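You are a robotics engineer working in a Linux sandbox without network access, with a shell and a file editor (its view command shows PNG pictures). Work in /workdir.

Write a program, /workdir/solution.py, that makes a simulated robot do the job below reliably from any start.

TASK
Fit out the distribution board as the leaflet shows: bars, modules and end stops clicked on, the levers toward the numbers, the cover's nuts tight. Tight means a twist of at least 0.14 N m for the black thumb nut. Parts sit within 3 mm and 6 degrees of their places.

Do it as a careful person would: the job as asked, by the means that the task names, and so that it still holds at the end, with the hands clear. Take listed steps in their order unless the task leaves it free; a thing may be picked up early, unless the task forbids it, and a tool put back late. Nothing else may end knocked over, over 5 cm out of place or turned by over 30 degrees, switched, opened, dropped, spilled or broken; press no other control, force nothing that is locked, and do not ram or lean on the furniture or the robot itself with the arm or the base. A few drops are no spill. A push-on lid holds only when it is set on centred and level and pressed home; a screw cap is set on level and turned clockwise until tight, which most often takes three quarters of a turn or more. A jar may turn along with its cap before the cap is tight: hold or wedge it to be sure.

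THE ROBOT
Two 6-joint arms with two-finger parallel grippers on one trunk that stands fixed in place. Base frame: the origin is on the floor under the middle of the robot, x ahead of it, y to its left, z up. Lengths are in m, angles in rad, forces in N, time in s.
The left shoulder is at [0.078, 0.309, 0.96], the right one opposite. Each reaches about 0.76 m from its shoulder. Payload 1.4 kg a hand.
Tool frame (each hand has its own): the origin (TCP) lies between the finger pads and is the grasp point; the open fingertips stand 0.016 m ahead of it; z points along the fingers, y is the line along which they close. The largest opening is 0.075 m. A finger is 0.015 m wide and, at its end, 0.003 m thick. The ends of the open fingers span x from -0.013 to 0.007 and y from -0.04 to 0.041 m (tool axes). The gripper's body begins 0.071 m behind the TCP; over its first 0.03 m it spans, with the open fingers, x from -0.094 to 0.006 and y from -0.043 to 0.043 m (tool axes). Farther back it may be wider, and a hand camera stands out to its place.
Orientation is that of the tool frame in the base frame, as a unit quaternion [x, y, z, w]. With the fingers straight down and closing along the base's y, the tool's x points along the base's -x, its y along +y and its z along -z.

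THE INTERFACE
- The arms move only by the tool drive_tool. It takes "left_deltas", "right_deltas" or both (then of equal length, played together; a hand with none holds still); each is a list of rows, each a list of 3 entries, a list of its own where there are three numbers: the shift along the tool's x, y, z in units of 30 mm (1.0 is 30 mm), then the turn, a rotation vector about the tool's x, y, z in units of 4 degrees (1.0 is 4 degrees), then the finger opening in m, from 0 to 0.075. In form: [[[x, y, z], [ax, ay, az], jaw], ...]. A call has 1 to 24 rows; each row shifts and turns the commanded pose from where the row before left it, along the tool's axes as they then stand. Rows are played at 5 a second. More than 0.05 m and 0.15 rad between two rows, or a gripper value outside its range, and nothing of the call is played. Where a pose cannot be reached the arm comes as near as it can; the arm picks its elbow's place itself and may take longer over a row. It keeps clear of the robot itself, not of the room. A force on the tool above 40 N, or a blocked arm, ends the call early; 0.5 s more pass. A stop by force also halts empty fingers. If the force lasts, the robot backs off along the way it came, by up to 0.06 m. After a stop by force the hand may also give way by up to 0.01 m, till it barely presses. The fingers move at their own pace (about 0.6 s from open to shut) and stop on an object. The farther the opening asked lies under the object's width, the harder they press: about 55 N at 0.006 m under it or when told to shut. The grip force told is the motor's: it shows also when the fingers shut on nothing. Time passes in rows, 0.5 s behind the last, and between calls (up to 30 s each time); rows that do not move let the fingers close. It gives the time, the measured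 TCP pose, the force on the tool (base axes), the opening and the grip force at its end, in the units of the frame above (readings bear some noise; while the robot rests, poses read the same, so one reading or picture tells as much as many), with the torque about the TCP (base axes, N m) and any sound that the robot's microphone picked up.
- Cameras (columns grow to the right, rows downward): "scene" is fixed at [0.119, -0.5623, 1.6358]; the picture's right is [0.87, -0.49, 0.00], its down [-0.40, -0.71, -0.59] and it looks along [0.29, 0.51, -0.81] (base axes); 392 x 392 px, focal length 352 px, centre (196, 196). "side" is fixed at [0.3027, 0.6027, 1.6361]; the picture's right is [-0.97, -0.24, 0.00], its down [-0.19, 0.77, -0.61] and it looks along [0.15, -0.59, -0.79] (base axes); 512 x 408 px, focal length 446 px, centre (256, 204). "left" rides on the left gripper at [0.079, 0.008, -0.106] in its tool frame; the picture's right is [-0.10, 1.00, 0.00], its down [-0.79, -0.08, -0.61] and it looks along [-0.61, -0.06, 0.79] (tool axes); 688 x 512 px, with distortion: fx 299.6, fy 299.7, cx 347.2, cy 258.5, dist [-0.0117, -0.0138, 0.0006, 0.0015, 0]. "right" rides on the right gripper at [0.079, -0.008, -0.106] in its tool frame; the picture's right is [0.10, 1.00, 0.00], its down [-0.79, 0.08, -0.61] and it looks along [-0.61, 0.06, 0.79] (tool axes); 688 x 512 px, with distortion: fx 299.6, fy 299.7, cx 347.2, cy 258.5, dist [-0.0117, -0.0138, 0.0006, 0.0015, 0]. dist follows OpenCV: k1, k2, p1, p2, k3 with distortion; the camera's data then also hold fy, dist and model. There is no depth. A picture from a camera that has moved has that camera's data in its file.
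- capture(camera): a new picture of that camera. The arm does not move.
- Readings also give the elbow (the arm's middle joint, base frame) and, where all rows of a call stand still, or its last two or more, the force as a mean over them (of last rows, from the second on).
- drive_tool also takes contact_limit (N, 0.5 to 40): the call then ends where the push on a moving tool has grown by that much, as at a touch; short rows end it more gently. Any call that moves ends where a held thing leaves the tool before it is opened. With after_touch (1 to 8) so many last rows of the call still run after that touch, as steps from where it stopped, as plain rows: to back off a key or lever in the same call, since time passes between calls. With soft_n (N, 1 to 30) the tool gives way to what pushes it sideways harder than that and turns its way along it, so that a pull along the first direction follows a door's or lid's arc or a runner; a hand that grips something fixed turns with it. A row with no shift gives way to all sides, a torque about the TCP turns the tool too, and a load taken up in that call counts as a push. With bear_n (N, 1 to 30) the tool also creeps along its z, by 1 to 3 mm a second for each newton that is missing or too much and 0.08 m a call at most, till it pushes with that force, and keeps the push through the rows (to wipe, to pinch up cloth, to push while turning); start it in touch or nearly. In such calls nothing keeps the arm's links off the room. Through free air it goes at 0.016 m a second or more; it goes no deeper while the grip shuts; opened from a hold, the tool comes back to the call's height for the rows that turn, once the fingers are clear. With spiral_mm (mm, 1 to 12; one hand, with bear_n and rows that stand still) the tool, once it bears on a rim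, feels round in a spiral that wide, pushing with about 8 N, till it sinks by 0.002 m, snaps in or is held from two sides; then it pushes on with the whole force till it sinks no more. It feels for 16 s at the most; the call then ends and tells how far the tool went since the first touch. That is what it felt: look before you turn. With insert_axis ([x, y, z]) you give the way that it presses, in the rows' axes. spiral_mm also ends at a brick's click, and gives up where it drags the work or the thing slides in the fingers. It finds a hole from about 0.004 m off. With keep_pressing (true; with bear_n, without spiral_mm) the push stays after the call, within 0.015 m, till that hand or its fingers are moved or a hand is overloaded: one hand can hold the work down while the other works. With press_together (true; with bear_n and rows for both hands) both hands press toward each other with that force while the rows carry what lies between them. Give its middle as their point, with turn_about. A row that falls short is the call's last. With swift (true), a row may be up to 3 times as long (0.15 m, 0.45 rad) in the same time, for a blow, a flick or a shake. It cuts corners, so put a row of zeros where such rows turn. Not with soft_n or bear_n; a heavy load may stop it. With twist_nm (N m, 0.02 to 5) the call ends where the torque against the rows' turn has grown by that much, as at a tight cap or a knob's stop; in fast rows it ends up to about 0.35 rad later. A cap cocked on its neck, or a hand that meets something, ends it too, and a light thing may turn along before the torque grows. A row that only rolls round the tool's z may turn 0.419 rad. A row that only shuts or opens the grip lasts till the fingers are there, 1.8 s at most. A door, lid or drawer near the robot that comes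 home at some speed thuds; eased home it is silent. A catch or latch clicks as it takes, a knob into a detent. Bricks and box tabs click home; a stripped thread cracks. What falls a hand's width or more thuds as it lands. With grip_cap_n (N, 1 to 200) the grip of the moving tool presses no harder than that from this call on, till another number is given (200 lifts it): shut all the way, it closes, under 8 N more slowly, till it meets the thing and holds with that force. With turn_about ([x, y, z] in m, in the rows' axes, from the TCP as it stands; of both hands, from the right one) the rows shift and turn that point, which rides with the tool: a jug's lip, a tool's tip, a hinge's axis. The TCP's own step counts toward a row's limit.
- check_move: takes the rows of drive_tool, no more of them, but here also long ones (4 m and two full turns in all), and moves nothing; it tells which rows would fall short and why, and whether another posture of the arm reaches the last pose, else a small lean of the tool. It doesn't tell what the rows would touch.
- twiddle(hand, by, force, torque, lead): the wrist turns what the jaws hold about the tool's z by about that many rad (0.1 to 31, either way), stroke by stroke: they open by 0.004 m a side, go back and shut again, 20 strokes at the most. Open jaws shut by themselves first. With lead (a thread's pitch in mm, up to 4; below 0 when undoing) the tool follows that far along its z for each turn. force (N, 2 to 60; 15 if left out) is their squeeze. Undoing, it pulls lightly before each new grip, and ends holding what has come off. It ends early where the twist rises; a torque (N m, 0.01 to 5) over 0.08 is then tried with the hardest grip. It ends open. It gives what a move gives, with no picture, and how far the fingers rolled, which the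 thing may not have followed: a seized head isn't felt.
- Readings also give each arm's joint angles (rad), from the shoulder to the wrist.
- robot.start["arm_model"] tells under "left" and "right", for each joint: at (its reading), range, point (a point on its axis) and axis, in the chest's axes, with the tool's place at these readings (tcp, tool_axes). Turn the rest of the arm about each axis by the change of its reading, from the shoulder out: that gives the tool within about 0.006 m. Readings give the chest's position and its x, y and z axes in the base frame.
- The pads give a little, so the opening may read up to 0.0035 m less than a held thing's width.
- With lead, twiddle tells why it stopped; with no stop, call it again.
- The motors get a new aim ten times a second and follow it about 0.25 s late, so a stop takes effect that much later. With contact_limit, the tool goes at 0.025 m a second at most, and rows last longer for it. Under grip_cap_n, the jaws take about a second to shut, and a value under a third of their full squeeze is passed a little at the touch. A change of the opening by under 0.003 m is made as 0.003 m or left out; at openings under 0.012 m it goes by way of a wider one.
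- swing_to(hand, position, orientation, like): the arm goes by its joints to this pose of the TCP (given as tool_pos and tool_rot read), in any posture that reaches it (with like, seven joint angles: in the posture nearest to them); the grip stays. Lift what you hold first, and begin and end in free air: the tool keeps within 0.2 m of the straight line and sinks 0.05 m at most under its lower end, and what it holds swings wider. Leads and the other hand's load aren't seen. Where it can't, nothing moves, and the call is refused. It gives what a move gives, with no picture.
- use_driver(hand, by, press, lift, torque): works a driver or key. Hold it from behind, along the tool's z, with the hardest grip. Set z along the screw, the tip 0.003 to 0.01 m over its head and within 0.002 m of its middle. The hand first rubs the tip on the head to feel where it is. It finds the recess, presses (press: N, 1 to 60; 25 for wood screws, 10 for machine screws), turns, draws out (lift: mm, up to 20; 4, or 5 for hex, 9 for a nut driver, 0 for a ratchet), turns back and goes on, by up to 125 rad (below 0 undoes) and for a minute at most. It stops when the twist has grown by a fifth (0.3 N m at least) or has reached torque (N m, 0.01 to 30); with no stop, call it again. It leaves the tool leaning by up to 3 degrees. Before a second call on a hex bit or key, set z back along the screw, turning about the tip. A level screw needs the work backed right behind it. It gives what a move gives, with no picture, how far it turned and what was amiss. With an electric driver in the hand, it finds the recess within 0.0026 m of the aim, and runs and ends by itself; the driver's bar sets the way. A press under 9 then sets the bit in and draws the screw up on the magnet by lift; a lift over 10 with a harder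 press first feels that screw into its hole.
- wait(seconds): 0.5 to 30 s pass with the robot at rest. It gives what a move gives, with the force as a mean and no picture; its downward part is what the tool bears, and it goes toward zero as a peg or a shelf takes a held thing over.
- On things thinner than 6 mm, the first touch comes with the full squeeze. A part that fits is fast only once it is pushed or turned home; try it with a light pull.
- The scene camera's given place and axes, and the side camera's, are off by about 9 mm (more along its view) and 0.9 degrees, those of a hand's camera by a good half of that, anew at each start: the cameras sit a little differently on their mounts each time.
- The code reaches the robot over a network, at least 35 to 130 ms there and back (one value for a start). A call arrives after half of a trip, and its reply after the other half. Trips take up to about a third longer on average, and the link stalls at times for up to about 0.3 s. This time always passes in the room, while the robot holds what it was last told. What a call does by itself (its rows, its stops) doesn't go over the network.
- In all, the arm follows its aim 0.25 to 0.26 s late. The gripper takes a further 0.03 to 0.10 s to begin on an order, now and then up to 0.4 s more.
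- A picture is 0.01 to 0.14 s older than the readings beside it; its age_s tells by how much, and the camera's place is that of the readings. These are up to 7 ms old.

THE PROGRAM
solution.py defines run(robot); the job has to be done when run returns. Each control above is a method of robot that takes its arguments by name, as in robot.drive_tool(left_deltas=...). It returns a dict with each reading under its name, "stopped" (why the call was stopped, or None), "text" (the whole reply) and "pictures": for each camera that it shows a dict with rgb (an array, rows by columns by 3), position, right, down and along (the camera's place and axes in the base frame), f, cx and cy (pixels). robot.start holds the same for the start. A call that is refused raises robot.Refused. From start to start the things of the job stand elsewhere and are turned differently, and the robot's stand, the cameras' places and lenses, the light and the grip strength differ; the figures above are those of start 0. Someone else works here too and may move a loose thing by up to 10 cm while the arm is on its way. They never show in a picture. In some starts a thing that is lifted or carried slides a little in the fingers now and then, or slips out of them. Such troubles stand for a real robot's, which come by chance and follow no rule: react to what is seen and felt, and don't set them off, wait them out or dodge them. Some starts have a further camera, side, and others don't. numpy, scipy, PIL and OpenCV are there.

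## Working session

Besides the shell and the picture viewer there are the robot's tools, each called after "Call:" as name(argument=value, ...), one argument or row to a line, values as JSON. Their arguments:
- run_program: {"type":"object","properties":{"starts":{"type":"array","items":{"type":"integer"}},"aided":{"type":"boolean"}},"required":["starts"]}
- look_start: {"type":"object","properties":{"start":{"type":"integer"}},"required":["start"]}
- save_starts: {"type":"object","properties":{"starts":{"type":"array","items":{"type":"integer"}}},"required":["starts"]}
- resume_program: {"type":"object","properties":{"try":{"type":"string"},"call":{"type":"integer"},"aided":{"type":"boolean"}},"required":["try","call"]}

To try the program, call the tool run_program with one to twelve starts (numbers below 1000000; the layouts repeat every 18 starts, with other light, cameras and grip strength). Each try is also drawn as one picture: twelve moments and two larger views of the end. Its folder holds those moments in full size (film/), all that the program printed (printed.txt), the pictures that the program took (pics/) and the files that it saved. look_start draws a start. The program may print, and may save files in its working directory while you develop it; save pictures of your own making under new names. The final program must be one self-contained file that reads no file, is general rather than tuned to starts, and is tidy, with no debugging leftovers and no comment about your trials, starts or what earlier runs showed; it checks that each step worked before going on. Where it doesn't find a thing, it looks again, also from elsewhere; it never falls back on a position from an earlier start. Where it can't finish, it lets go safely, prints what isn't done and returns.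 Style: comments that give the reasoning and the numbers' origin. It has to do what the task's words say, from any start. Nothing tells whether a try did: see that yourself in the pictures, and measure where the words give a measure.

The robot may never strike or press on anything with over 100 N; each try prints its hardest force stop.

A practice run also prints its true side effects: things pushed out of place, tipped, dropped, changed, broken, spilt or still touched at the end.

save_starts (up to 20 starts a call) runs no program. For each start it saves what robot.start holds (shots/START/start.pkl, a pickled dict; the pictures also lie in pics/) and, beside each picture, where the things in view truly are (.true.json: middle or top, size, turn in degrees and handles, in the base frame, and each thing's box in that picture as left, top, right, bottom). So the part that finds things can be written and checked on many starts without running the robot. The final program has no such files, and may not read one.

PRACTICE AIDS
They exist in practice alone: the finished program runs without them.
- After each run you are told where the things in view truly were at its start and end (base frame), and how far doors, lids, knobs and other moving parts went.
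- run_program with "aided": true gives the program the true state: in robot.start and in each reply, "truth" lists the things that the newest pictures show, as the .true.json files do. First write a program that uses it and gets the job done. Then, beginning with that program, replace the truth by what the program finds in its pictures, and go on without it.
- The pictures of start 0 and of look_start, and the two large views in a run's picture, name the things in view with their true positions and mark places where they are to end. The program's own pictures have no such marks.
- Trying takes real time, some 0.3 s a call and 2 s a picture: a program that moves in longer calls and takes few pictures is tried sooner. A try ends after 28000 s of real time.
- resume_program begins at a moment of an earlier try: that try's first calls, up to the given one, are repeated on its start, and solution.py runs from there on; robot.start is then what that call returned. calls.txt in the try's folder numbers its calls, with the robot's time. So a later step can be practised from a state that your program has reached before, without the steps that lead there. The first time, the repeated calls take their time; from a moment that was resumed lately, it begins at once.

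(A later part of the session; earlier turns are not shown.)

```bash
cd /workdir; cat src/e_kinematics.py src/f_calibration.py src/g_arm.py
```

```text
# ---------------------------------------------------------------------------
# The arm's geometry, as robot.start["arm_model"] gives it. The functions work
# on stacks of poses too. `side` is 1 for the left arm and -1 for the right.
# ---------------------------------------------------------------------------
UPPER_ARM, FOREARM, FOREARM_BEND = 0.264, math.hypot(0.245, 0.06), math.atan2(0.06, 0.245)
SHOULDER_OFFSET, WRIST_DROP = 0.02, 0.074
WRIST = np.array([-0.044, 0, -0.1663])  # where the last two axes cross, in the tool frame
DOWN = np.diag([-1.0, 1, -1])  # the tool pointing straight down
LOWEST = np.array([-2.583, -1.536, 0.035, -1.536, 0.035, -2.059])
HIGHEST = np.array([3.019, 2.059, 3.054, 1.536, 3.107, 2.059])
TABLE_Z = 0.74
TABLE = pose((0, 0, TABLE_Z))


def shoulder(side):
    return np.array([0.06, 0.3 * side, 0.96])


def turns(axis, angles):
    """A stack of rotations about the x (0), y (1) or z (2) axis."""
    c, s = np.cos(angles), np.sin(angles)
    R = np.zeros(np.shape(angles) + (3, 3))
    i, j = (axis + 1) % 3, (axis + 2) % 3
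    R[..., axis, axis], R[..., i, i], R[..., j, j], R[..., j, i], R[..., i, j] = 1, c, c, s, -s
    return R


def poses(p, R):
    T = np.zeros(np.broadcast_shapes(np.shape(p)[:-1], np.shape(R)[:-2]) + (4, 4))
    T[..., :3, :3], T[..., :3, 3], T[..., 3, 3] = R, p, 1
    return T


def chain(side, q):
    """The tool's pose, and a point on each joint's axis with that axis."""
    q = np.asarray(q, float)
    R1 = turns(2, -side * q[..., 0])
    R2 = R1 @ turns(1, q[..., 1])
    R3 = R2 @ turns(1, q[..., 2] - math.pi / 2)
    R4 = R3 @ turns(1, q[..., 3] - math.pi / 2)
    R5 = R4 @ turns(0, side * (q[..., 4] - math.pi / 2))
    R6 = R5 @ turns(2, side * q[..., 5]) @ DOWN
    p2 = shoulder(side) + SHOULDER_OFFSET * R1[..., 0]
    p3 = p2 + UPPER_ARM * R2[..., 2]
    p4 = p3 + R3 @ np.array([0.245, 0, 0.06])
    p5 = p4 - WRIST_DROP * R4[..., 2]
    points = np.stack([p2 - SHOULDER_OFFSET * R1[..., 0], p2, p3, p4, p5, p5], -2)
    axes = np.stack([-side * R1[..., 2], R1[..., 1], R1[..., 1], R1[..., 1], side * R4[..., 0], side * R5[..., 2]], -2)
    return poses(p5 - R6 @ WRIST, R6), points, axes


def forward(side, q):
    return chain(side, q)[0]


def jacobian(side, q):
    """Twist of the tool, about the TCP, per radian of each joint."""
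    T, points, axes = chain(side, q)
    return np.vstack([np.cross(axes, T[:3, 3] - points).T, axes.T])


def inverse(side, T, zeros=0.0):
    """Joint readings for the poses, and the room left: radians to the nearest limit or to a straight elbow."""
    R = T[..., :3, :3]
    w = T[..., :3, 3] + R @ WRIST - shoulder(side)
    swing = np.arctan2(w[..., 1], w[..., 0])
    M = turns(2, -swing) @ R @ DOWN
    pitch = np.arctan2(M[..., 0, 2], M[..., 2, 2])
    out = np.hypot(w[..., 0], w[..., 1]) - SHOULDER_OFFSET + WRIST_DROP * np.sin(pitch)
    up = w[..., 2] + WRIST_DROP * np.cos(pitch)
    cosine = (out ** 2 + up ** 2 - UPPER_ARM ** 2 - FOREARM ** 2) / (2 * UPPER_ARM * FOREARM)
    bend = np.arccos(np.clip(cosine, -1, 1))
    q2 = np.arctan2(out, up) - np.arctan2(FOREARM * np.sin(bend), UPPER_ARM + FOREARM * np.cos(bend))
    q3 = bend + FOREARM_BEND
    q = np.stack([-side * swing, q2, q3, pitch + math.pi - q2 - q3,
                  math.pi / 2 + side * np.arcsin(np.clip(-M[..., 1, 2], -1, 1)),
                  side * np.arctan2(M[..., 1, 0], M[..., 1, 1])], -1) - zeros
    straight = np.maximum(cosine, np.cos(np.maximum(q[..., 2] - FOREARM_BEND, 0)))
    room = np.minimum(np.minimum(q - LOWEST, HIGHEST - q).min(-1), 3 * (1 - straight))
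    return q, room


LINKS = [Shape([rod(0, 0, 35, (-25, length / MM + 25), "unknown", 8)], 8.0) for length in (WRIST_DROP, FOREARM)]


def links_at(side, T):
    """The wrist's link and the forearm, which come low when the tool lies nearly level."""
    _, points, axes = chain(side, inverse(side, T)[0])
    return [Body(shape, pose(points[k], frame(axes[1], unit(points[k - 1] - points[k])))) for shape, k in zip(LINKS, (4, 3))]


# ---------------------------------------------------------------------------
# Where the hands truly are. The motors' readings are off by degrees, so a
# Kalman filter learns each arm's errors, and the board's place, from pictures.
# ---------------------------------------------------------------------------
class Calibration:
    # For each arm: joint zeros (6), sag of three joints under the hand's weight (3), the twist of the shoulder (6)
    # and of the tool (6), and a remainder (6) that holds only near the posture in which it was seen.
    ARM_SPREAD = np.concatenate([[0.035] * 6, [0.04, 0.06, 0.08], [4 * MM] * 3, [0.012] * 3, [1.5 * MM] * 3, [0.01] * 3,
                                 [0.7 * MM] * 3, [0.003] * 3])
    PART = {1: slice(3, 30), -1: slice(30, 57)}
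    REMAINDER_REACH = 0.5  # rad of joint travel over which the remainder fades

    def __init__(self):
        # The state begins with the board's x, y and heading: somewhere in front of the robot, facing it.
        self.x = np.concatenate([[0.5], np.zeros(56)])
        self.P = np.diag(np.concatenate([[0.08, 0.15, 0.2], self.ARM_SPREAD, self.ARM_SPREAD]) ** 2)
        self.first_x, self.first_P = self.x.copy(), self.P.copy()
        self.seen_at = {1: np.zeros(6), -1: np.zeros(6)}

    def board(self):
        return pose((self.x[0], self.x[1], TABLE_Z), rz(self.x[2]))

    def zeros(self, side):
        """The usual gap between the motors' readings and the true angles: zeros, and sag at a middling reach."""
        x = self.x[self.PART[side]]
        return x[:6] + np.concatenate([[0], x[6:9] * (0.4, 0.25, 0.03), [0, 0]])

    def fading(self, side, q):
        return math.exp(-0.5 * (norm(q - self.seen_at[side]) / self.REMAINDER_REACH) ** 2)

    def tool(self, side, q, x=None):
        """The true pose of the tool at these motor angles."""
        x = self.x[self.PART[side]] if x is None else x
        T, points, axes = chain(side, q)
        levers = np.cross(axes[1:4], apply(T, (-0.04, 0, -0.11)) - points[1:4]) @ -Z
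        T = forward(side, q + x[:6] + np.concatenate([[0], x[6:9] * levers, [0, 0]]))
        T = twisted(T, x[9:15], shoulder(side)) @ pose(x[15:18], rot(x[18:21]))
        return twisted(T, x[21:] * self.fading(side, q))

    def rough_motors(self, side, T):
        """Motor angles and room for a stack of true poses, good to a few millimetres."""
        stand = twisted(np.eye(4), self.x[self.PART[side]][9:15], shoulder(side))
        return inverse(side, inv(stand) @ T, self.zeros(side))

    def motors(self, side, T):
        """The motor angles that put the tool truly there, and the room left to the limits."""
        aim = T
        for _ in range(4):
            q, room = self.rough_motors(side, aim)
            miss = T @ inv(self.tool(side, q))
            if room < -0.1 or norm(apply(miss, T[:3, 3]) - T[:3, 3]) < 0.02 * MM:
                break
            aim = miss @ aim
        return q, room

    def move_to(self, side, q):
        """Let the remainder fade before a picture from a new posture is used."""
        keep, last = self.fading(side, q), np.arange(57)[self.PART[side]][21:]
        self.x[last] *= keep
        self.P[last] *= keep
        self.P[:, last] *= keep
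        self.P[last, last] += (1 - keep ** 2) * self.ARM_SPREAD[21:] ** 2 + (0.1 * self.ARM_SPREAD[21:]) ** 2
        self.seen_at[side] = q

    def sensitivity(self, side, q, pivot):
        """How the hand twists about the pivot with each unknown."""
        x = self.x[self.PART[side]]
        T = self.tool(side, q)
        H = np.zeros((6, 57))
        H[:, self.PART[side]] = np.array([twist_between(T, self.tool(side, q, x + 1e-6 * e)) for e in np.eye(27)]).T / 1e-6
        H[:3] -= skew(pivot - T[:3, 3]) @ H[3:]
        return H

    def board_sensitivity(self, pivot):
        H = np.zeros((6, 57))
        H[0, 0] = H[1, 1] = H[5, 2] = 1
        H[:3, 2] = cross(Z, pivot - self.board()[:3, 3])
        return H

    def learn(self, H, prior, twist, covariance):
        """Take over what a fit found, which began from the prior H P H' plus the doubt about the thing itself."""
        gain = self.P @ H.T @ np.linalg.inv(prior)
        self.x += gain @ twist
        self.P -= gain @ (prior - covariance) @ gain.T
        self.P = (self.P + self.P.T) / 2

    def refit(self, sightings):
        """Begin afresh from sightings of the board: (side, motor angles, its pose in the tool frame, covariance).

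        While the errors are still degrees, the filter's straight-line updates mislead it; solving for all at once does not.
        """
        remainders = np.r_[24:30, 51:57]
        self.x[remainders] = 0
        for _ in range(4):
            A = np.linalg.inv(self.first_P)
            b = A @ (self.first_x - self.x)
            pivot = self.board()[:3, 3]
            for side, q, seen, covariance in sightings:
                self.seen_at[side] = q
                H = self.board_sensitivity(pivot) - self.sensitivity(side, q, pivot)
                local = H[:, remainders]
                W = np.linalg.inv(covariance + local @ self.first_P[np.ix_(remainders, remainders)] @ local.T)
                H[:, remainders] = 0
                miss = twist_between(self.board(), self.tool(side, q) @ seen)
                A, b = A + H.T @ W @ H, b + H.T @ W @ miss
            self.P = np.linalg.inv(A)
            self.x += self.P @ b

    def fix_board(self):
        """From now on places count from where the board is believed to stand; the doubt passes to the arms."""
        self.P -= self.P[:, :3] @ np.linalg.solve(self.P[:3, :3], self.P[:3])


# ---------------------------------------------------------------------------
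# Moving an arm
# ---------------------------------------------------------------------------
ROW_SHIFT, ROW_TURN, ROWS_PER_CALL = 0.045, 0.135, 24  # a tenth under the limits of a row
WIDE_OPEN = 0.075
STIFFNESS = np.array([80.0, 80, 80, 10, 10, 10])  # N m/rad; fits the force readings against command minus angle


class Trouble(Exception):
    """A step did not go as planned; the caller looks again and retries."""


def camera_pose(picture):
    U, _, V = np.linalg.svd(np.column_stack([picture["right"], picture["down"], picture["along"]]))
    return pose(picture["position"], U @ V)


class Lag:
    """How far the joints stop short of their commands, learnt at each move by a Kalman filter.

    The lag is a bias from the weight (6), friction against the way each joint turns (6), and a wander of the
    commanded point by about a millimetre that fades within some rows (3).
    """

    WANDER = 1.3 * MM
    USUAL = np.array([0, -5, 0, 0, 0, 0, 2.5, 15.5, 9, 9, 7, 5, 0, 0, 0]) * 1e-3
    SPREAD = np.concatenate([np.array([1.5, 5, 5, 4, 2, 2]) * 1e-3, 0.3 * USUAL[6:12], [WANDER] * 3])

    def __init__(self, side):
        self.side = side
        self.x = self.USUAL.copy()
        self.P = np.diag(self.SPREAD ** 2)

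    def effects(self, q, way):
        J = jacobian(self.side, q)
        return np.hstack([np.eye(6), np.diag(way), np.linalg.solve(J.T @ J + 1e-4 * np.eye(6), J.T)[:, :3]])

    def command(self, q, step):
        """The command that ends a step at q. A joint that hardly turns is left in the middle of its friction."""
        return q + self.effects(q, np.clip(step / 2e-3, -1, 1)) @ self.x

    def fade(self, rows, travel):
        keep = 0.9 ** (rows + 1)
        self.x[12:] *= keep
        self.P[12:] *= keep
        self.P[:, 12:] *= keep
        self.P[12:, 12:] += np.eye(3) * (1 - keep ** 2) * self.WANDER ** 2
        self.P[:6, :6] += np.diag(np.array([1, 25, 25, 16, 4, 1]) * 1e-6 * (0.01 + min(travel, 1.0)))

    def learn(self, q, command, step, last_step):
        """Only joints that turned, or that stick beyond their friction, tell anything; a brisk stop tells less."""
        off = command - self.command(q, np.zeros(6))
        use = (step * np.sign(off) > 2.5e-3) | (np.abs(off) > self.x[6:12])
        H = self.effects(q, np.sign(off))[use]
        S = H @ self.P @ H.T + np.diag(2e-3 ** 2 + (0.15 * last_step[use]) ** 2)
        miss = (command - q)[use] - H @ self.x
        if miss @ np.linalg.solve(S, miss) < 60:  # else something was in the way
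            gain = self.P @ H.T @ np.linalg.inv(S)
            self.x = np.clip(self.x + gain @ miss, self.USUAL - 3 * self.SPREAD, self.USUAL + 3 * self.SPREAD)
            self.P -= gain @ H @ self.P


class Arm:
    def __init__(self, robot, name, calibration):
        self.robot, self.name, self.calibration = robot, name, calibration
        self.side = 1 if name == "left" else -1
        self.held, self.grip = None, None  # the thing in the hand, and its pose in the tool frame
        self.first_grip, self.grip_doubt = None, 0.0  # that pose as first known, and within how many mm or degrees
        self.most_shown = 0.0  # the largest share of the thing that the hand's camera has seen
        self.holding, self.closed = 0.0, 0.0  # its width, and the reading when the jaws had shut on it
        self.read(robot.start)
        self.mount = inv(forward(self.side, self.q)) @ camera_pose(robot.start["pictures"][name])
        self.aim = forward(self.side, self.q)  # the commanded pose, which the rows start from
        self.jaw = WIDE_OPEN
        self.command = self.q.copy()
        self.adrift = False  # the commanded pose is only guessed
        self.lag = Lag(self.side)
        self.other = None
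        self.heard = ""  # the sounds during its moves

    def read(self, reply):
        """The joint angles are told to about 1 mrad and the TCP to 0.1 mm: use both."""
        T = pose(reply[self.name + "_tool_pos"], Rotation.from_quat(reply[self.name + "_tool_rot"]).as_matrix())
        q = np.delete(reply[self.name + "_joint angles"], 2)
        weight = np.array([10.0, 10, 10, 1, 1, 1])
        J = jacobian(self.side, q) * weight[:, None]
        miss = twist_between(forward(self.side, q), T) * weight
        self.q = q + np.linalg.solve(J.T @ J + 0.3 * np.eye(6), J.T @ miss)
        self.width = reply[self.name + "_gripper_width"]
        self.force = np.array(reply[self.name + "_contact_force"])
        self.torque = np.array(reply[self.name + "_ft_torque"])
        self.carry()

    def tool(self):
        return self.calibration.tool(self.side, self.q)

    def carry(self):
        if self.held:
            self.held.T = self.tool() @ self.grip

    def has_lost(self):
        return self.held is not None and self.width < self.closed - 2.5 * MM

    def lose_track(self):
        """A stop, or a routine of the robot's own, has moved the commanded pose to about where the tool is."""
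        self.command, self.aim, self.adrift = self.q, forward(self.side, self.q), True

    def regain_track(self):
        """Rows are relative, but a swing sets the commanded pose outright. If it is refused, a later one will do."""
        T = forward(self.side, self.command)
        with contextlib.suppress(self.robot.Refused):
            self.read(self.robot.swing_to(hand=self.name, position=T[:3, 3].tolist(), like=np.insert(self.q, 2, 0).tolist(),
                                          orientation=Rotation.from_matrix(T[:3, :3]).as_quat().tolist()))
            self.aim, self.adrift = T, False

    def bodies(self, T=None, jaw=None):
        """The hand, the forearm and what is held, with the tool at T."""
        T = self.tool() if T is None else T
        held = [Body(self.held.shape, T @ self.grip)] if self.held else []
        return hand_at(self.side, T, self.width if jaw is None else jaw) + links_at(self.side, T) + held

    def set_jaw(self, opening, **options):
        self.jaw = min(opening, WIDE_OPEN)
        self.lag.fade(1, 0)
        return play({self: [self.command]}, **options)

    def rows(self, commands, jaw):
        rows = []
        for q in commands:
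            T = forward(self.side, q)
            step = inv(self.aim) @ T
            rows.append([(step[:3, 3] / 0.03).tolist(), (rotvec(step[:3, :3]) / (4 * DEG)).tolist(), float(jaw)])
            self.aim, self.command = T, q
        return rows

    def lead(self, path):
        """Commands that make the joints themselves follow a path of angles."""
        return [self.lag.command(q, q - before) for before, q in zip([self.q] + path, path)]

    def follow(self, path, free=True, **options):
        """Go along a path. Only a move that ends in free air tells the lag."""
        before = self.q
        self.lag.fade(len(path) - 1, np.abs(path[-1] - before).max())
        reply = play({self: self.lead(path)}, **options)
        if free and not self.adrift:
            self.lag.learn(self.q, self.command, self.q - before, path[-1] - ([before] + path)[-2])
        return reply

    def push(self, q, force, point):
        """How much farther than q to command each joint so that a point of the tool, held up, pushes with this force."""
        q = q + self.calibration.zeros(self.side)
        return jacobian(self.side, q).T @ np.concatenate([force, cross(forward(self.side, q)[:3, :3] @ point, force)]) / STIFFNESS

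    def motors(self, T):
        q, room = self.calibration.motors(self.side, T)
        if room < 0.005:
            raise Trouble("the %s arm cannot reach there" % self.name)
        return q

    def line(self, T, step, start=None):
        """Joint angles along the straight line from where the tool is to the pose T, a step (m) apart."""
        start = self.tool() if start is None else start
        way = twist_between(start, T)
        count = max(1, math.ceil(max(norm(way[:3]), 0.2 * norm(way[3:])) / step))
        return [self.motors(blend(start, T, (k + 1) / count)) for k in range(count)]

    def nudge(self, T, point, height=0.3):
        """Joint angles a small step nearer to T. The place of one point of the tool counts most, and the sticky
        second and fifth joints are spared where the others can do it with a slight tilt."""
        tool = self.tool()
        J = jacobian(self.side, self.q + self.calibration.zeros(self.side))
        J[:3] -= skew(tool[:3, :3] @ point) @ J[3:]
        want = np.concatenate([apply(T, point) - apply(tool, point), twist_between(tool, T)[3:]])
        weight = np.array([1, 1, height, 0.05, 0.05, 0.05]) ** 2
        step = np.linalg.solve(J.T * weight @ J + np.diag([0, 0.15, 0.02, 0, 0.045, 0]) ** 2, J.T * weight @ want)
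        return self.q + step * (1, 1, 0.75, 0.8, 1, 1)  # the third and fourth overshoot when they break loose

    def settle(self, T, tolerance, point=PAD, tries=5, height=0.3):
        """Nudge until a point of the tool is within the tolerance of its goal; a miss in height counts only in part."""
        miss = np.inf
        for attempt in range(tries + 1):
            tool, before = self.tool(), miss
            miss = max(norm((apply(T, point) - apply(tool, point)) * (1, 1, height)), 0.04 * norm(twist_between(tool, T)[3:]))
            if DEBUG and (attempt == tries and miss > tolerance or DEBUG > 1): print('   settle', attempt, (apply(tool, point) - apply(T, point)) / MM, 'miss %.1f' % (miss / MM), 'room %.2f' % self.calibration.motors(self.side, T)[1], self.force)
            if miss < tolerance or attempt == tries or min(miss, before) > 6 * MM and attempt:  # the last: it is blocked
                return miss
            self.follow(self.line(T, 5 * MM) if miss > 4 * MM else [self.nudge(T, point, height)])

    def within_limits(self, commands):
        """The commands with further ones between them where a step would be too long for a row."""
        result, last, T = [], self.command, self.aim
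        for q in commands:
            q = np.clip(q, np.maximum(LOWEST, (-9, -9, FOREARM_BEND + 0.03, -9, -9, -9)) + 0.005, HIGHEST - 0.005)
            count = 1
            while True:
                between = last + np.outer(np.arange(1, count + 1) / count, q - last)
                stack = [T] + list(forward(self.side, between))
                steps = np.array([twist_between(a, b) for a, b in zip(stack, stack[1:])])
                if np.linalg.norm(steps[:, :3], axis=1).max() < ROW_SHIFT and np.linalg.norm(steps[:, 3:], axis=1).max() < ROW_TURN:
                    break
                count += 1
            result += list(between)
            last, T = q, stack[-1]
        return result

    def picture(self):
        return self.robot.capture(camera=self.name)["pictures"][self.name]


def play(commands, **options):
    """Send lists of joint commands, one for each row, to one arm or both at once; gives the last reply.

    A stop is a trouble unless the options ask for one.
    """
    commands = {arm: arm.within_limits(qs) for arm, qs in commands.items()}
    length, first = max(len(qs) for qs in commands.values()), next(iter(commands))
    calls = -(-length // ROWS_PER_CALL)
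    for k in range(calls):
        part = range(k * length // calls, (k + 1) * length // calls)
        rows = {arm.name + "_deltas": arm.rows([qs[min(i, len(qs) - 1)] for i in part], arm.jaw)
                for arm, qs in commands.items()}
        if DEBUG: q_before = {arm: arm.q for arm in commands}
        try:
            reply = first.robot.drive_tool(**rows, **options)
        except first.robot.Refused as reason:
            for arm in commands:
                arm.lose_track()
            raise Trouble("a move was refused: %s" % reason) from None
        first.read(reply)
        first.other.read(reply)
        if DEBUG: record_move(commands, part, q_before, reply)
        first.heard += reply.get("heard") or ""
        for arm in commands:
            if reply["stopped"] or any(key.startswith(arm.name) and "out of reach" in key for key in reply):
                arm.lose_track()
            if arm.has_lost():
                raise Trouble("the %s has slipped from the %s hand" % (arm.held.kind.name, arm.name))
        if reply["stopped"] and not options:
            raise Trouble("the %s arm was stopped: %s" % (first.name, reply["stopped"]))
        if reply["stopped"]:
            break
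    return reply
```

```bash
cd /workdir; cat src/j_routes.py src/k_grasps.py src/l_plan.py src/m_seats.py
```

```text
# ---------------------------------------------------------------------------
# Getting from one pose to another without touching anything
# ---------------------------------------------------------------------------
def height_of(bodies):
    """How far the lowest corner of some bodies is above the table."""
    return min((body.shape.corners @ body.T[2, :3]).min() + body.T[2, 3] for body in bodies) - TABLE_Z


def gap(bodies, obstacles, enough=0.03):
    return min(height_of(bodies), clearance(bodies, obstacles, enough))


def raised(arm, T, rise):
    """The pose so much higher. Where the arm is too short or too cramped for that, the hand leans as it rises."""
    pads, height = apply(T, PAD), height_of(arm.bodies(T)) + rise
    axis = unit(cross(pads - shoulder(arm.side), Z))
    for lean in (0, 3, -3, 6, -6, 10, -10, 15, -15, 22, -22):
        leant = twisted(T, np.concatenate([rise * Z, axis * lean * DEG]), pads)
        leant = shifted(leant, max(0.0, height - height_of(arm.bodies(leant))) * Z)
        if arm.calibration.motors(arm.side, leant)[1] > 0.06:
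            return leant
    raise Trouble("the %s arm cannot rise there" % arm.name)


def above(arm, T, obstacles, clear=0.014):
    """The nearest pose over T in which hand and load are clear of everything."""
    rises = np.arange(0.02, 0.13, 0.01)
    return raised(arm, T, next((rise for rise in rises if gap(arm.bodies(shifted(T, rise * Z), arm.jaw), obstacles) > clear), 0.13))


def swing(arm, a, b):
    """Joint angles on the way from a to b, a row apart, beginning and ending gently."""
    stack = forward(arm.side, a + np.outer(np.linspace(0, 1, 9), b - a))
    steps = np.array([twist_between(p, q) for p, q in zip(stack, stack[1:])])
    rows = 8 * max(np.linalg.norm(steps[:, :3], axis=1).max() / ROW_SHIFT, np.linalg.norm(steps[:, 3:], axis=1).max() / ROW_TURN)
    pace = np.concatenate([[0.5], np.ones(max(0, math.ceil(rows - 0.9))), [0.5]])
    return list(a + np.outer(np.cumsum(pace) / pace.sum(), b - a))


def route(arm, goal, obstacles, margin=0.012):
    """Joint angles for a way to the pose: up, across and down. It crosses higher than the tallest part (76 mm), so
    that a thing which somebody has moved is not hit either."""
    start, jaw = arm.tool(), max(arm.width, arm.jaw)
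    least = min(gap(arm.bodies(T, jaw), obstacles, margin) for T in (start, goal)) - 2 * MM

    def free(path, growth):
        """The gap may be as small as at the two ends, but has to grow with the distance from them."""
        for T in (arm.calibration.tool(arm.side, q) for a, b in zip(path, path[1:]) for q in ((a + b) / 2, b)):
            away = min(norm(T[:3, 3] - end[:3, 3]) for end in (start, goal))
            if gap(arm.bodies(T, jaw), obstacles, margin) < min(margin, least + growth * away):
                return False
        return True

    path = swing(arm, arm.q, arm.motors(goal))
    if len(path) <= 2 and free([arm.q] + path, 0):
        return path
    rng = np.random.default_rng(0)
    # If need be, the hand first backs off along its fingers, swings by a detour, or passes closer to things.
    for growth, detour, back, height in itertools.product((0.2, 0), (0, 0.15, 0.15, 0.3, 0.3, 0.45), (0, 0.04), (0.09, 0.12, 0.16, 0.21)):
        with contextlib.suppress(Trouble):
            ends = start @ pose(-back * Z), goal
            over = [raised(arm, T, height - low) if (low := height_of(arm.bodies(T))) < height else T for T in ends]
            up = [arm.q] + arm.line(ends[0], 0.02) * (back > 0) + arm.line(over[0], 0.02, ends[0]) * (over[0] is not ends[0])
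            down = [arm.motors(over[1])] + arm.line(goal, 0.02, over[1]) * (over[1] is not goal)
            a, b = up[-1], down[0]
            via = np.clip((a + b) / 2 + detour * rng.normal(size=6) * (1, 1, 1, 1, 0.5, 0), LOWEST + 0.3, HIGHEST - 0.3)
            across = swing(arm, a, via) + swing(arm, via, b) if detour else swing(arm, a, b)
            if free([a] + across, growth) and free(up, 0) and free(down, 0):
                return up[1:] + across + down[1:]
    raise Trouble("no free way for the %s arm" % arm.name)


# ---------------------------------------------------------------------------
# Ways to hold each kind of thing
# ---------------------------------------------------------------------------
def grips_of(kind):
    """Pairs of faces to grip: the axis across them, their distance, and where the pads may go, with a cost (mm)."""
    half = kind.shape.high[1] / MM
    if kind.shape.high[2] > 0.065:  # a module: by its nose, by a shoulder, or by its flanks
        offsets = (-3, 0, 3) if half < 10 else (-9, 0, 9)
        return [(X, 45, [((0, y, 58), abs(y) * 0.01) for y in offsets]),
                (Z, 46, [((x, y, 23), 0.3) for x in (-36, 36) for y in offsets[::2]]),
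                (Y, 2 * half, [((x, 0, z), 0.2) for x, z in ((0, 55), (-28, 33), (28, 33))])]
    if kind.shape is STOP:
        return [(X, 48, [((0, y, z), y * y * 0.01) for y in (-5, -3, 0, 3, 5) for z in (22, 30)]),
                (Z, 35, [((0, y, 22.5), 0.2 + y * y * 0.01) for y in (-5, -3, 3, 5)]), (Y, 10, [((0, 0, 28), 0.1)])]
    if kind.shape is ENTRY:
        return [(X, 14, [((0, y, 14), abs(y) * 0.02) for y in (-7, 0, 7)]), (Y, 32, [((0, 0, 14), 0.3)]), (Z, 22, [((0, 0, 11), 0.3)])]
    if kind.shape is NUT:
        return [(rz(a * DEG) @ X, 22, [((0, 0, 10), 0.0), ((0, 0, 11.5), 0.1)]) for a in range(0, 180, 15)]
    if kind.shape is BUSBAR:
        return [(X, 6, [((0, y, 18), abs(y) * 0.01) for y in (-40, 0, 40)]),
                (Y, 17.6, [((x, y, z), 0.4 + abs(y) * 0.01) for x in (-5, 5) for y in (-40, 0, 40) for z in (19.5, 21.5)]),
                (Z, 20.4, [((x, y, 10.2), 0.4) for x in (-5, 5) for y in (-40, -35, 0, 35, 40)]),
                (Z, 12.4, [((x, y, 6.2), 0.5) for x in (-5, 5) for y in (-58, -22, -18, 18, 22, 58)])]
    if kind.shape is COVER:
        return [(X, 6.2, [((x, y, z), abs(y) * 0.02 + (z - 53) * 0.05) for x in (-56.3, 56.3) for y in (-15, 0, 15) for z in (53, 56)])]
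    return [(X, 12, [((0, y, z), abs(y) * 0.01 + (z - 11) * 0.03) for y in (-24, -12, 0, 12, 24) for z in (11, 14)]),
            (Z, 22, [((x, y, 11), 0.1) for x in (-3, 3) for y in (-30, 0, 30)])]


class Grasps:
    """All grasps of a kind, as poses of the tool in the thing's frame: the hand swivels about the jaws' axis."""

    known = {}

    def __init__(self, kind, from_below):
        found, thing = [], [Body(kind.shape, np.eye(4))]
        for axis, width, places in grips_of(kind):
            first = -Z if abs(axis[2]) < 0.5 else -Y
            for angle in np.arange(-170, 181, 10) * DEG:
                along = rot(axis * angle) @ first
                for place, cost in places if along[2] < 0.5 or from_below and along[2] > 0.7 else ():
                    for y in (axis, -axis):
                        T = pose(np.array(place) * MM, frame(y, along)) @ pose(-PAD)
                        if clearance(hand_at(1, T, (width + 5) * MM), thing, 3 * MM) > 1.5 * MM:
                            found.append((T, width * MM, cost))
        self.T, self.width, self.cost = map(np.array, zip(*found))

    @classmethod
    def of(cls, kind, from_below):
        key = tuple(kind.shape.high[:2]) + (kind.shape.high[2] > 0.065, from_below)
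        if key not in cls.known:
            cls.known[key] = cls(kind, from_below)
        return cls.known[key]


# ---------------------------------------------------------------------------
# Planning a thing's way to its seat. A thing may lie on its side, or where
# only one arm reaches, so it may have to be set down or handed over on the way.
# ---------------------------------------------------------------------------
JAW_ROOM = 12 * MM  # how much wider than the thing the jaws are when they come and go
TIGHT_ROOM = 5 * MM  # the same in the board and wherever else there is little space
AMPLE_ROOM = 20 * MM  # and where there is plenty: far out, the hand comes down up to 5 mm off
SET_DOWN_COST, HAND_OVER_COST = 1.0, 1.2
MOST_DROP = 5 * MM
MEETING = np.array([0.38, 0.0, TABLE_Z + 0.2])  # where the hands meet: high enough to clear the board with either

# One move of a plan: what to do with which arm, the thing's pose then, the tool's pose in the thing's frame,
# the thing's width between the jaws, how much wider these are when open, and how they lean until they shut.
Step = namedtuple("Step", "verb arm T grasp width room lean")


def hand_spheres(tools, widths):
    """A few balls (centres, radii) round each of a stack of hands, for a quick test of two hands against each other."""
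    finger = np.array([(0, 3, 10, 5), (-7, 4, -3, 11), (-12, 6, -20, 17), (-20, 10, -40, 24)])
    body = [(x, y, -75, 36) for x in (-20, -70) for y in (-20, 20)] + [(-44, 0, -130, 45), (-44, 0, -185, 50), (85, 0, -120, 38)]
    balls = np.vstack([finger, finger * (1, -1, 1, 1), body]) * MM
    centres = balls[:, :3] + widths[:, None, None] / 2 * np.outer([1] * 4 + [-1] * 4 + [0] * len(body), Y)
    return np.einsum("nij,nkj->nki", tools[:, :3, :3], centres) + tools[:, None, :3, 3], balls[:, 3]


def lacking_height(hand):
    """How much higher a hand has to be for its fingertips and its body to stay above the table."""
    return max(0.0, 0.8 * MM - height_of(hand), 4 * MM - height_of(hand[2:]))


def leaning(angle):
    """A turn of the tool about its pads, toward one of the fingers."""
    return pose(PAD, rx(angle)) @ pose(-PAD)


class Planner:
    """Shortest chains over holds (an arm with a grasp). Reach is tested for all at once, room only where it matters."""

    def __init__(self, scene, thing, doubt=0.0, without=(), away_from=None):
        self.scene, self.thing, self.arms, self.away_from = scene, thing, scene.arms, away_from
        self.obstacles = [other for other in scene.others(thing) if other not in without]
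        self.holder = next((arm for arm in self.arms if arm.held is thing), None)
        grasps = Grasps.of(thing.kind, not self.holder and bool(thing.T[2, 2] < -0.5))
        self.G, self.width, cost = grasps.T, grasps.width, grasps.cost
        if self.holder:
            self.G, self.width = np.vstack([self.G, [inv(self.holder.grip)]]), np.append(self.width, self.holder.holding)
            cost = np.append(cost, 0.0)
        self.count = len(self.G)
        # After a failure some noise in the costs makes the next plan differ from the last.
        self.cost = np.tile(cost, 2) + doubt * np.random.default_rng().random(2 * self.count)
        if self.holder:
            self.cost[[self.count - 1, -1]] = np.inf

    def arm(self, hold):
        return self.arms[hold // self.count]

    def hand(self, hold, T, room=0.0, back=0.0):
        g = hold % self.count
        return hand_at(self.arm(hold).side, T @ self.G[g] @ pose(-back * Z), min(self.width[g] + room, WIDE_OPEN))

    def reach(self, T, care, way_out, chosen=None, lean=0.0):
        """The cost of each hold with the thing at each of a stack of poses. The hand has to get away by `way_out`
        too: straight up, or if that is negative back along its fingers. A tilted hand and a nearly straight elbow
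        make for less exact work, which counts by `care`."""
        chosen = np.arange(self.count) if chosen is None else chosen
        tools = T[None] @ (self.G[chosen, None] @ leaning(lean))
        away = tools.copy()
        away[..., :3, 3] += way_out * (Z if way_out > 0 else tools[..., :3, 2])
        costs = np.full((2, self.count, len(T)), np.inf, np.float32)
        for cost, arm in zip(costs, self.arms):
            room = np.minimum(*(arm.calibration.rough_motors(arm.side, poses_)[1] for poses_ in (tools, away)))
            tilt = np.arccos(np.clip(-tools[..., 2, 2], -1, 1))
            cost[chosen] = np.where(room > 0.1, care * tilt ** 2 + (4 + 14 * care) * np.maximum(0, 0.45 - room) ** 2, np.inf)
            if way_out < 0:  # each wrist stays on its own side, and above the things on the table
                wrist = tools[..., :3, 3] + tools[..., :3, :3] @ WRIST
                cost[chosen] += np.where((arm.side * (wrist[..., 1] - MEETING[1]) > 0.06) & (wrist[..., 2] > MEETING[2]), 0, np.inf)
        return costs.reshape(2 * self.count, len(T))

    def crowding(self, hold, hand, least):
        """A cost for the hand's nearness to other things; infinite under the least gap."""
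        if lacking_height(hand) or gap(links_at(self.arm(hold).side, hand[2].T), self.obstacles, 6 * MM) < 5 * MM:
            return np.inf
        free = clearance(hand, self.obstacles, 10 * MM)
        return np.inf if free < least else 0.5 * (1 - free / (10 * MM)) ** 2

    def access(self, hold, T, lean=0.0):
        """A cost for getting the open jaws round the thing, and how much room they can have."""
        g, side = hold % self.count, self.arm(hold).side
        tool = T @ self.G[g] @ leaning(lean)
        ways = [(JAW_ROOM, 2 if self.thing.flat else 0.8, 0.1 + abs(lean)), (TIGHT_ROOM, 0.8, 0.6 + abs(lean))]
        if self.thing.flat:  # jaws that lean leave less of a gap as seen from above, so they need the room most
            ways.insert(0, (AMPLE_ROOM, 2 if lean else 7, 0.0))
        # The arm is soft, so a fingertip that meets the base's floor some millimetres early just rests there.
        for rise, (room, least, extra) in itertools.product((0,) if self.thing.flat else (1, 3), ways):
            hand = hand_at(side, shifted(tool, rise * MM * Z), self.width[g] + room)
            if not lean or clearance(hand, [Body(self.thing.shape, T)], 2 * MM) > min(least, 2) * MM / 2:
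                cost = self.crowding(hold, hand, least * MM)
                if cost < np.inf:
                    return cost + extra + 0.4 * rise + 3 * self.hidden(hold, shifted(tool, 0.025 * Z), T) ** 2, room
        return np.inf, 0.0

    def hidden(self, hold, tool, T):
        """The share of the thing that others hide from the hand's camera."""
        camera, points = (tool @ self.arm(hold).mount)[:3, 3], self.thing.shape.points
        rays = apply(T, points[::max(1, len(points) // 20)]) - camera
        reach = np.linalg.norm(rays, axis=1)
        near = [other for other in self.obstacles if norm(other.middle() - camera) < other.shape.radius + reach.max()]
        return np.mean(cast(near, camera, rays / reach[:, None], TABLE)[0] < reach - 5 * MM)

    def starts(self):
        """The cost of taking the thing from where it lies with each hold, and the manner: the lean and the jaws' room.

        The cover lies beyond the reach of an upright hand, but its thin rib lines up with leaning jaws as they shut.
        A thing that is propped up does not need jaws that slant just as it does, either.
        """
        if self.holder:
            return np.where(np.arange(2 * self.count) == (self.arms.index(self.holder) + 1) * self.count - 1, 0.0, np.inf), None
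        thing = self.thing
        most = 35 if thing.shape is COVER else 0 if thing.flat else 10
        leans = np.arange(-most, most + 1, 5) * DEG
        cost = self.cost[:, None] + np.hstack([self.reach(thing.T[None], 0.3, 0.04, lean=lean) + abs(lean) for lean in leans])
< truncated lines 251-255 >
...hold, k]) for hold, k in enumerate(cost.argmin(1))]

    def finishes(self, seat):
        """The cost of fitting the thing with each hold, and which of its like poses that is for.

        The bars' holders are so far off that a bar may have to lean a little until it is pressed on.
        """
        leans = (0, 4, -4, 8, -8) if self.thing.kind.name.endswith(" bar") else (0,)
        targets = np.array([seat @ turn @ pose(R=ry(lean * DEG)) for turn in self.thing.kind.same for lean in leans])
        cost = self.reach(targets, 1.2, 0.04) + np.tile(np.square(leans) / 25, len(self.thing.kind.same))
        if self.thing.shape is NUT:  # there has to be room to turn it
            cost += np.max([self.reach(targets @ pose(R=rz(angle * DEG)), 1.2, 0.01) for angle in (-30, 30)], 0)
        cost[cost > cost.min(1, keepdims=True) + 1] = np.inf
        for hold, k in zip(*np.nonzero(np.isfinite(cost))):
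            # The jaws' pads give by a millimetre, so a finger that laps onto a neighbour's face would catch on it.
            least = (0.3 if hold % self.count == self.count - 1 and self.holder else 1.5) * MM
            cost[hold, k] += self.crowding(hold, self.hand(hold, targets[k], -2 * MM), least) / 2
            if np.isfinite(cost[hold, k]):
                cost[hold, k] += self.crowding(hold, self.hand(hold, targets[k], TIGHT_ROOM), least - 1 * MM) / 2
        return cost.min(1), targets[cost.argmin(1)]

    def free_places(self):
        """Spots on the bare table that suit the left arm, the right arm or both, each with its distance to the nearest thing."""
        scene = self.scene
        low, high = scene.table_low + 0.04, np.minimum(scene.table_high - 0.04, (0.2, 0.5))
        spots = np.mgrid[low[0]:high[0]:0.015, low[1]:high[1]:0.015].reshape(2, -1).T
        spots = apply(scene.base.T, np.column_stack([spots, np.zeros(len(spots))]))
        outlines = [footprint(body) for body in self.obstacles]
        free = np.array([min(-cv2.pointPolygonTest(outline, (x, y), True) for outline in outlines) for x, y, _ in spots])
        left, right = (np.linalg.norm((spots - shoulder(side))[:, :2], axis=1) for side in (1, -1))
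        usable, places = (free > 0.025) & (np.minimum(left, right) < 0.56), []
        if self.away_from:
            usable &= np.linalg.norm(spots - self.away_from.middle(), axis=1) > 0.22
        for distance in (np.maximum(left, right), left, right) * 8:
            if usable.any():
                k = np.where(usable, np.minimum(free, 0.07) - 0.4 * np.maximum(0, distance - 0.42), -1).argmax()
                places.append((spots[k], free[k]))
                usable &= np.linalg.norm(spots - spots[k], axis=1) > 0.04
        return places

    def set_downs(self):
        """Poses on the table, the cost of each hold at each, and how far the thing would drop because the fingertips
        meet the table first. Such a hold cannot take it up again."""
        kind, places, targets = self.thing.kind, self.free_places(), [None]
        costs, drops = [np.full((2 * self.count, 1), np.inf, np.float32)], [np.zeros((2 * self.count, 1), np.float32)]
        yaws = turns(2, np.arange(0, 360, 30) * DEG)
        for rest in kind.rests[kind.shape is BUSBAR:]:  # the busbar cannot stand on its pins
            drop = np.float32([lacking_height(self.hand(g, shifted(rest, TABLE_Z * Z), JAW_ROOM)) for g in range(self.count)])
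            above, drop = np.nonzero(drop < MOST_DROP)[0], np.tile(drop, 2)[:, None]
            for spot, free in places if len(above) else ():
                stack = poses(spot, yaws) @ rest
                stack = stack[[clearance([Body(kind.shape, T)], self.obstacles, 0.012) >= 0.012 for T in stack]]
                targets += list(stack)
                costs.append(self.reach(stack, 0.3, 0.04, above) + np.float32(3 * max(0, 0.07 - free)) + drop / MOST_DROP)
                drops.append(drop.repeat(len(stack), 1))
        return targets, np.hstack(costs), np.hstack(drops)

    def hand_overs(self):
        """For each pair of a left and a right grasp, the cost of holding the thing with both, and its pose then."""
        targets = poses(MEETING, Rotation.random(400, random_state=0).as_matrix()) @ pose(-self.thing.shape.middle)
        left, right = np.split(np.hstack([self.reach(part, 0.1, -0.04) for part in np.split(targets, 8)]), 2)
        centres, radii = hand_spheres(self.G, self.width + JAW_ROOM / 2)
        costs, best = np.full((self.count, self.count), np.inf, np.float32), np.zeros((self.count, self.count), int)
        for g in range(self.count):
            free = (cdist(centres[g], centres.reshape(-1, 3)).reshape(len(radii), self.count, -1) - radii).min(2)
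            free = (free - radii[:, None]).min(0)
            both = left[g] + right[free > 0]
            costs[g, free > 0] = both.min(1) + 0.3 * np.maximum(0, 1 - free[free > 0] / 0.015)
            best[g, free > 0] = both.argmin(1)
        return costs, best, targets

    def hands_fit(self, a, b):
        """Whether each of two hands can come and go along its fingers while the other holds the thing."""
        here = np.eye(4)
        return all(clearance(self.hand(moving, here, JAW_ROOM, back), self.hand(still, here), 5 * MM) > 4 * MM
                   and clearance(self.hand(moving, here, JAW_ROOM, back), [Body(self.thing.shape, here)], 3 * MM) > 2 * MM
                   for moving, still in ((a, b), (b, a)) for back in (0, 0.015, 0.035))

    def step(self, verb, hold, T, lean=0.0, room=JAW_ROOM):
        return Step(verb, self.arm(hold), T, self.G[hold % self.count], self.width[hold % self.count], room, lean)

    def plan(self, seat, park=False):
        """The cheapest steps to the seat and their cost. To park the thing, they begin by setting it down."""
        (start, manners), n = self.starts(), self.count
        finish, seats = self.finishes(seat)
        if not (np.isfinite(start).any() and np.isfinite(finish).any()):
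            return [], np.inf
        first = [] if self.holder else ["pick"]
        hold = (start + finish).argmin()
        if start[hold] + finish[hold] < start.min() + finish.min() + SET_DOWN_COST and not park:
            return [self.step(verb, hold, self.thing.T, *manners[hold]) for verb in first] + [self.step("fit", hold, seats[hold])], (start + finish)[hold]
        places, on_table, drops = self.set_downs()
        pairs, best, meetings = self.hand_overs()
        checked = set()
        for _ in range(600):
            # Costs after 0, 1, 2 and 3 changes of hold, with the way each was reached.
            levels, ways = [start], []
            for level in range(3):
                have = np.nonzero(np.isfinite(levels[-1]))[0]
                if not len(have) or (level == 2 and np.isfinite(levels[2] + finish).any()):
                    break
                put = levels[-1][have, None] + on_table[have]
                taken = np.where(drops > 0, np.float32(np.inf), on_table) + put.min(0) + np.float32(SET_DOWN_COST)
                given = np.vstack([pairs + levels[-1][n:], pairs.T + levels[-1][:n]]) + np.float32(HAND_OVER_COST)
                if park and level == 0:
                    given[:] = np.inf
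                place, giver = taken.argmin(1), given.argmin(1) + n * (np.arange(2 * n) < n)
                by_table = taken.min(1) <= given.min(1)
                ways.append((np.where(by_table, have[put.argmin(0)][place], giver), np.where(by_table, place, -1)))
                levels.append(np.minimum(taken.min(1), given.min(1)) + self.cost)
            totals = np.array(levels) + finish
            totals[:int(park)] = np.inf
            level, hold = np.unravel_index(totals.argmin(), totals.shape)
            total, steps, sound = totals[level, hold], [self.step("fit", hold, seats[hold])], True
            if not np.isfinite(total):
                break
            for before, place in ways[:level][::-1]:
                before, place = before[hold], place[hold]
                if place >= 0:
                    steps = [self.step("set down", before, places[place]), self.step("pick", hold, places[place])] + steps
                    for key in {(before, place), (hold, place)} - checked:
                        checked.add(key)
                        T = shifted(places[place], 1.01 * drops[key] * Z)
                        extra = self.crowding(key[0], self.hand(key[0], T, JAW_ROOM), 5 * MM)
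                        on_table[key] += extra
                        sound &= extra < 0.05
                else:
                    pair = min(before, hold), max(before, hold) - n
                    steps = [self.step("offer", before, meetings[best[pair]]), self.step("take", hold, meetings[best[pair]])] + steps
                    if not self.hands_fit(before, hold):
                        pairs[pair], sound = np.inf, False
                hold = before
            if sound:
                return [self.step(verb, hold, self.thing.T, *manners[hold]) for verb in first] + steps, total
        return [], np.inf

    def slides(self):
        """Level shifts along which the thing meets nothing and stays on the table."""
        thing, scene, shifts = self.thing, self.scene, []
        lifted = Body(thing.shape, shifted(thing.T, (not thing.flat) * 2 * MM * Z))
        least = min(5 * MM, clearance([lifted], self.obstacles) - 0.5 * MM)
        for angle in np.arange(0, 360, 15) * DEG + heading(scene.base.T):
            for length in (0.01, *np.arange(0.02, 0.22, 0.02)):
                moved = Body(thing.shape, shifted(lifted.T, length * rz(angle) @ X))
                inside = [(apply(inv(scene.base.T), body.middle())[:2] - scene.table_low).min() for body in (thing, moved)]
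                if clearance([moved], self.obstacles) < least or inside[1] < min(inside[0], 0.04):
                    break
                shifts.append(length * rz(angle) @ X)
        return shifts

    def finger_presses(self, arm, out):
        """Poses of the shut hand with a fingertip on the thing's top, the best first. Rolled on its side, the hand
        can tilt farthest and so reach farthest."""
        thing, found = self.thing, []
        top = thing.middle() + Z * (1 - cast([thing], thing.middle() + Z, -Z[None], TABLE)[0][0])
        ring = [7 * MM * rz(a) @ X - 1 * MM * Z for a in np.arange(6)]
        points = [top] + [top - d * out for d in (0.008, 0.016, 0.024) if thing.shape.depth(apply(inv(thing.T), top - d * out + ring)).max() < 0]
        tips = np.vstack([apply(finger.T, finger.shape.corners) for finger in fingers_at(FINGERS, np.eye(4), 0)])
        tips = tips[tips[:, 2] > 0.016]
        for swerve, tilt, roll in itertools.product(range(-30, 31, 15), range(0, 71, 5), range(-90, 91, 45)):
            R = rz(math.atan2(out[1], out[0]) + swerve * DEG) @ ry(-tilt * DEG) @ rz(math.pi + roll * DEG) @ DOWN
            lowest = tips[tips @ R[2] < (tips @ R[2]).min() + 0.1 * MM].mean(0)
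            for point in points:
                T = pose(point - R @ lowest, R)
                room = arm.calibration.rough_motors(arm.side, T)[1]
                if room > 0.1:
                    found.append((0.3 * (tilt * DEG) ** 2 + 4 * max(0, 0.45 - room) ** 2 + 10 * norm(point - top), T))
        return [T for _, T in sorted(found, key=lambda entry: entry[0])]

    def drag(self):
        """A step that draws the thing, with a fingertip pressed on its top, to where a hand can take it, or failing
        that a good way nearer; or None."""
        thing = self.thing
        arm = min(self.arms, key=lambda arm: norm(thing.middle() - shoulder(arm.side)))
        out = (thing.middle() - shoulder(arm.side)) * (1, 1, 0)
        shifts = self.slides() if apply(thing.T, thing.shape.corners)[:, 2].max() < TABLE_Z + 0.04 else []  # else it would tip
        above = [g for g in range(self.count) if not lacking_height(self.hand(g, thing.T, JAW_ROOM))]
        if not (shifts and above):
            return None

        def free(T):
            hand = hand_at(arm.side, T, 0) + links_at(arm.side, T)
            return (arm.calibration.rough_motors(arm.side, T)[1] > 0.1 and gap(hand[2:], self.obstacles, 7 * MM) > 6 * MM
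                    and clearance(hand[:2], self.obstacles, 4 * MM) > 3 * MM)

        presses = list(itertools.islice(filter(free, self.finger_presses(arm, unit(out))), 40))
        ends = np.array([shifted(thing.T, shift) for shift in shifts])
        picks = self.cost[:, None] + self.reach(ends, 0.3, 0.04, np.array(above))
        options = []
        for shift, end, cost in zip(shifts, ends, picks.T):
            holds = [hold for hold in np.argsort(cost)[:10 if thing.flat else 60] if np.isfinite(cost[hold])]
            worth = min((cost[hold] + self.access(hold, end)[0] for hold in holds), default=np.inf)
            if worth < np.inf or norm(out + shift) < norm(out) - 0.03 and norm(out) > 0.56:
                options.append((min(worth, 10 * norm(out + shift)) + 3 * norm(shift), shift, end))
        for _, shift, end in sorted(options, key=lambda entry: entry[0]):
            for T in presses:
                if all(free(shifted(T, share * shift)) for share in np.arange(1, 0, -0.02 / norm(shift))):
                    return Step("drag", arm, end, inv(thing.T) @ T, 0.0, 0.0, 0.0)
        return None


def blocker_of(scene, thing):
    """The loose thing that most keeps the hands from another, which they can neither take nor drag; or None."""
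    side = 1 if thing.middle()[1] > 0 else -1
    way = thing.middle() + 0.07 * unit((shoulder(side) - thing.middle()) * (1, 1, 0))
    near = [other for other in scene.things if other is not thing and not other.fitted and other.shape is not COVER
            and norm(other.middle() - way) < 0.17]
    near.sort(key=lambda other: norm(other.middle() - way))
    for without in [[other] for other in near] + [near[:count] for count in range(2, len(near) + 1)]:
        planner = Planner(scene, thing, without=without)
        if np.isfinite(planner.starts()[0]).any() or planner.drag():
            return min(without, key=lambda other: norm(other.middle() - shoulder(side)))
    return None


# The leaflet's steps in their order: what goes where (mm, in the board's frame).
SEATS = ([("blue bar", (61, 62, 14)), ("green bar", (61, -62, 14)), ("cable entry", (-78, 60, FLOOR)), ("cable entry", (-78, -60, FLOOR)),
          ("main switch", (0, 90, FOOT)), ("leakage breaker", (0, 54, FOOT))]
         + [(band + " breaker", (0, 27 - 18 * k, FOOT)) for k, band in enumerate(BANDS[2:])]
         + [("blank module", (0, -99, FOOT)), ("end stop", (0, 115, FOOT)), ("end stop", (0, -115, FOOT)),
            ("busbar", (-36.5, -27, FOOT + 46 - 7.4)), ("cover", (0, 0, POST_TOP - 40)),
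            ("thumb nut", (0, STUD_Y, POST_TOP + 3 + THREAD)), ("thumb nut", (0, -STUD_Y, POST_TOP + 3 + THREAD))])


def seat_of(scene, place):
    return scene.base.T @ pose(np.array(place) * MM)
```

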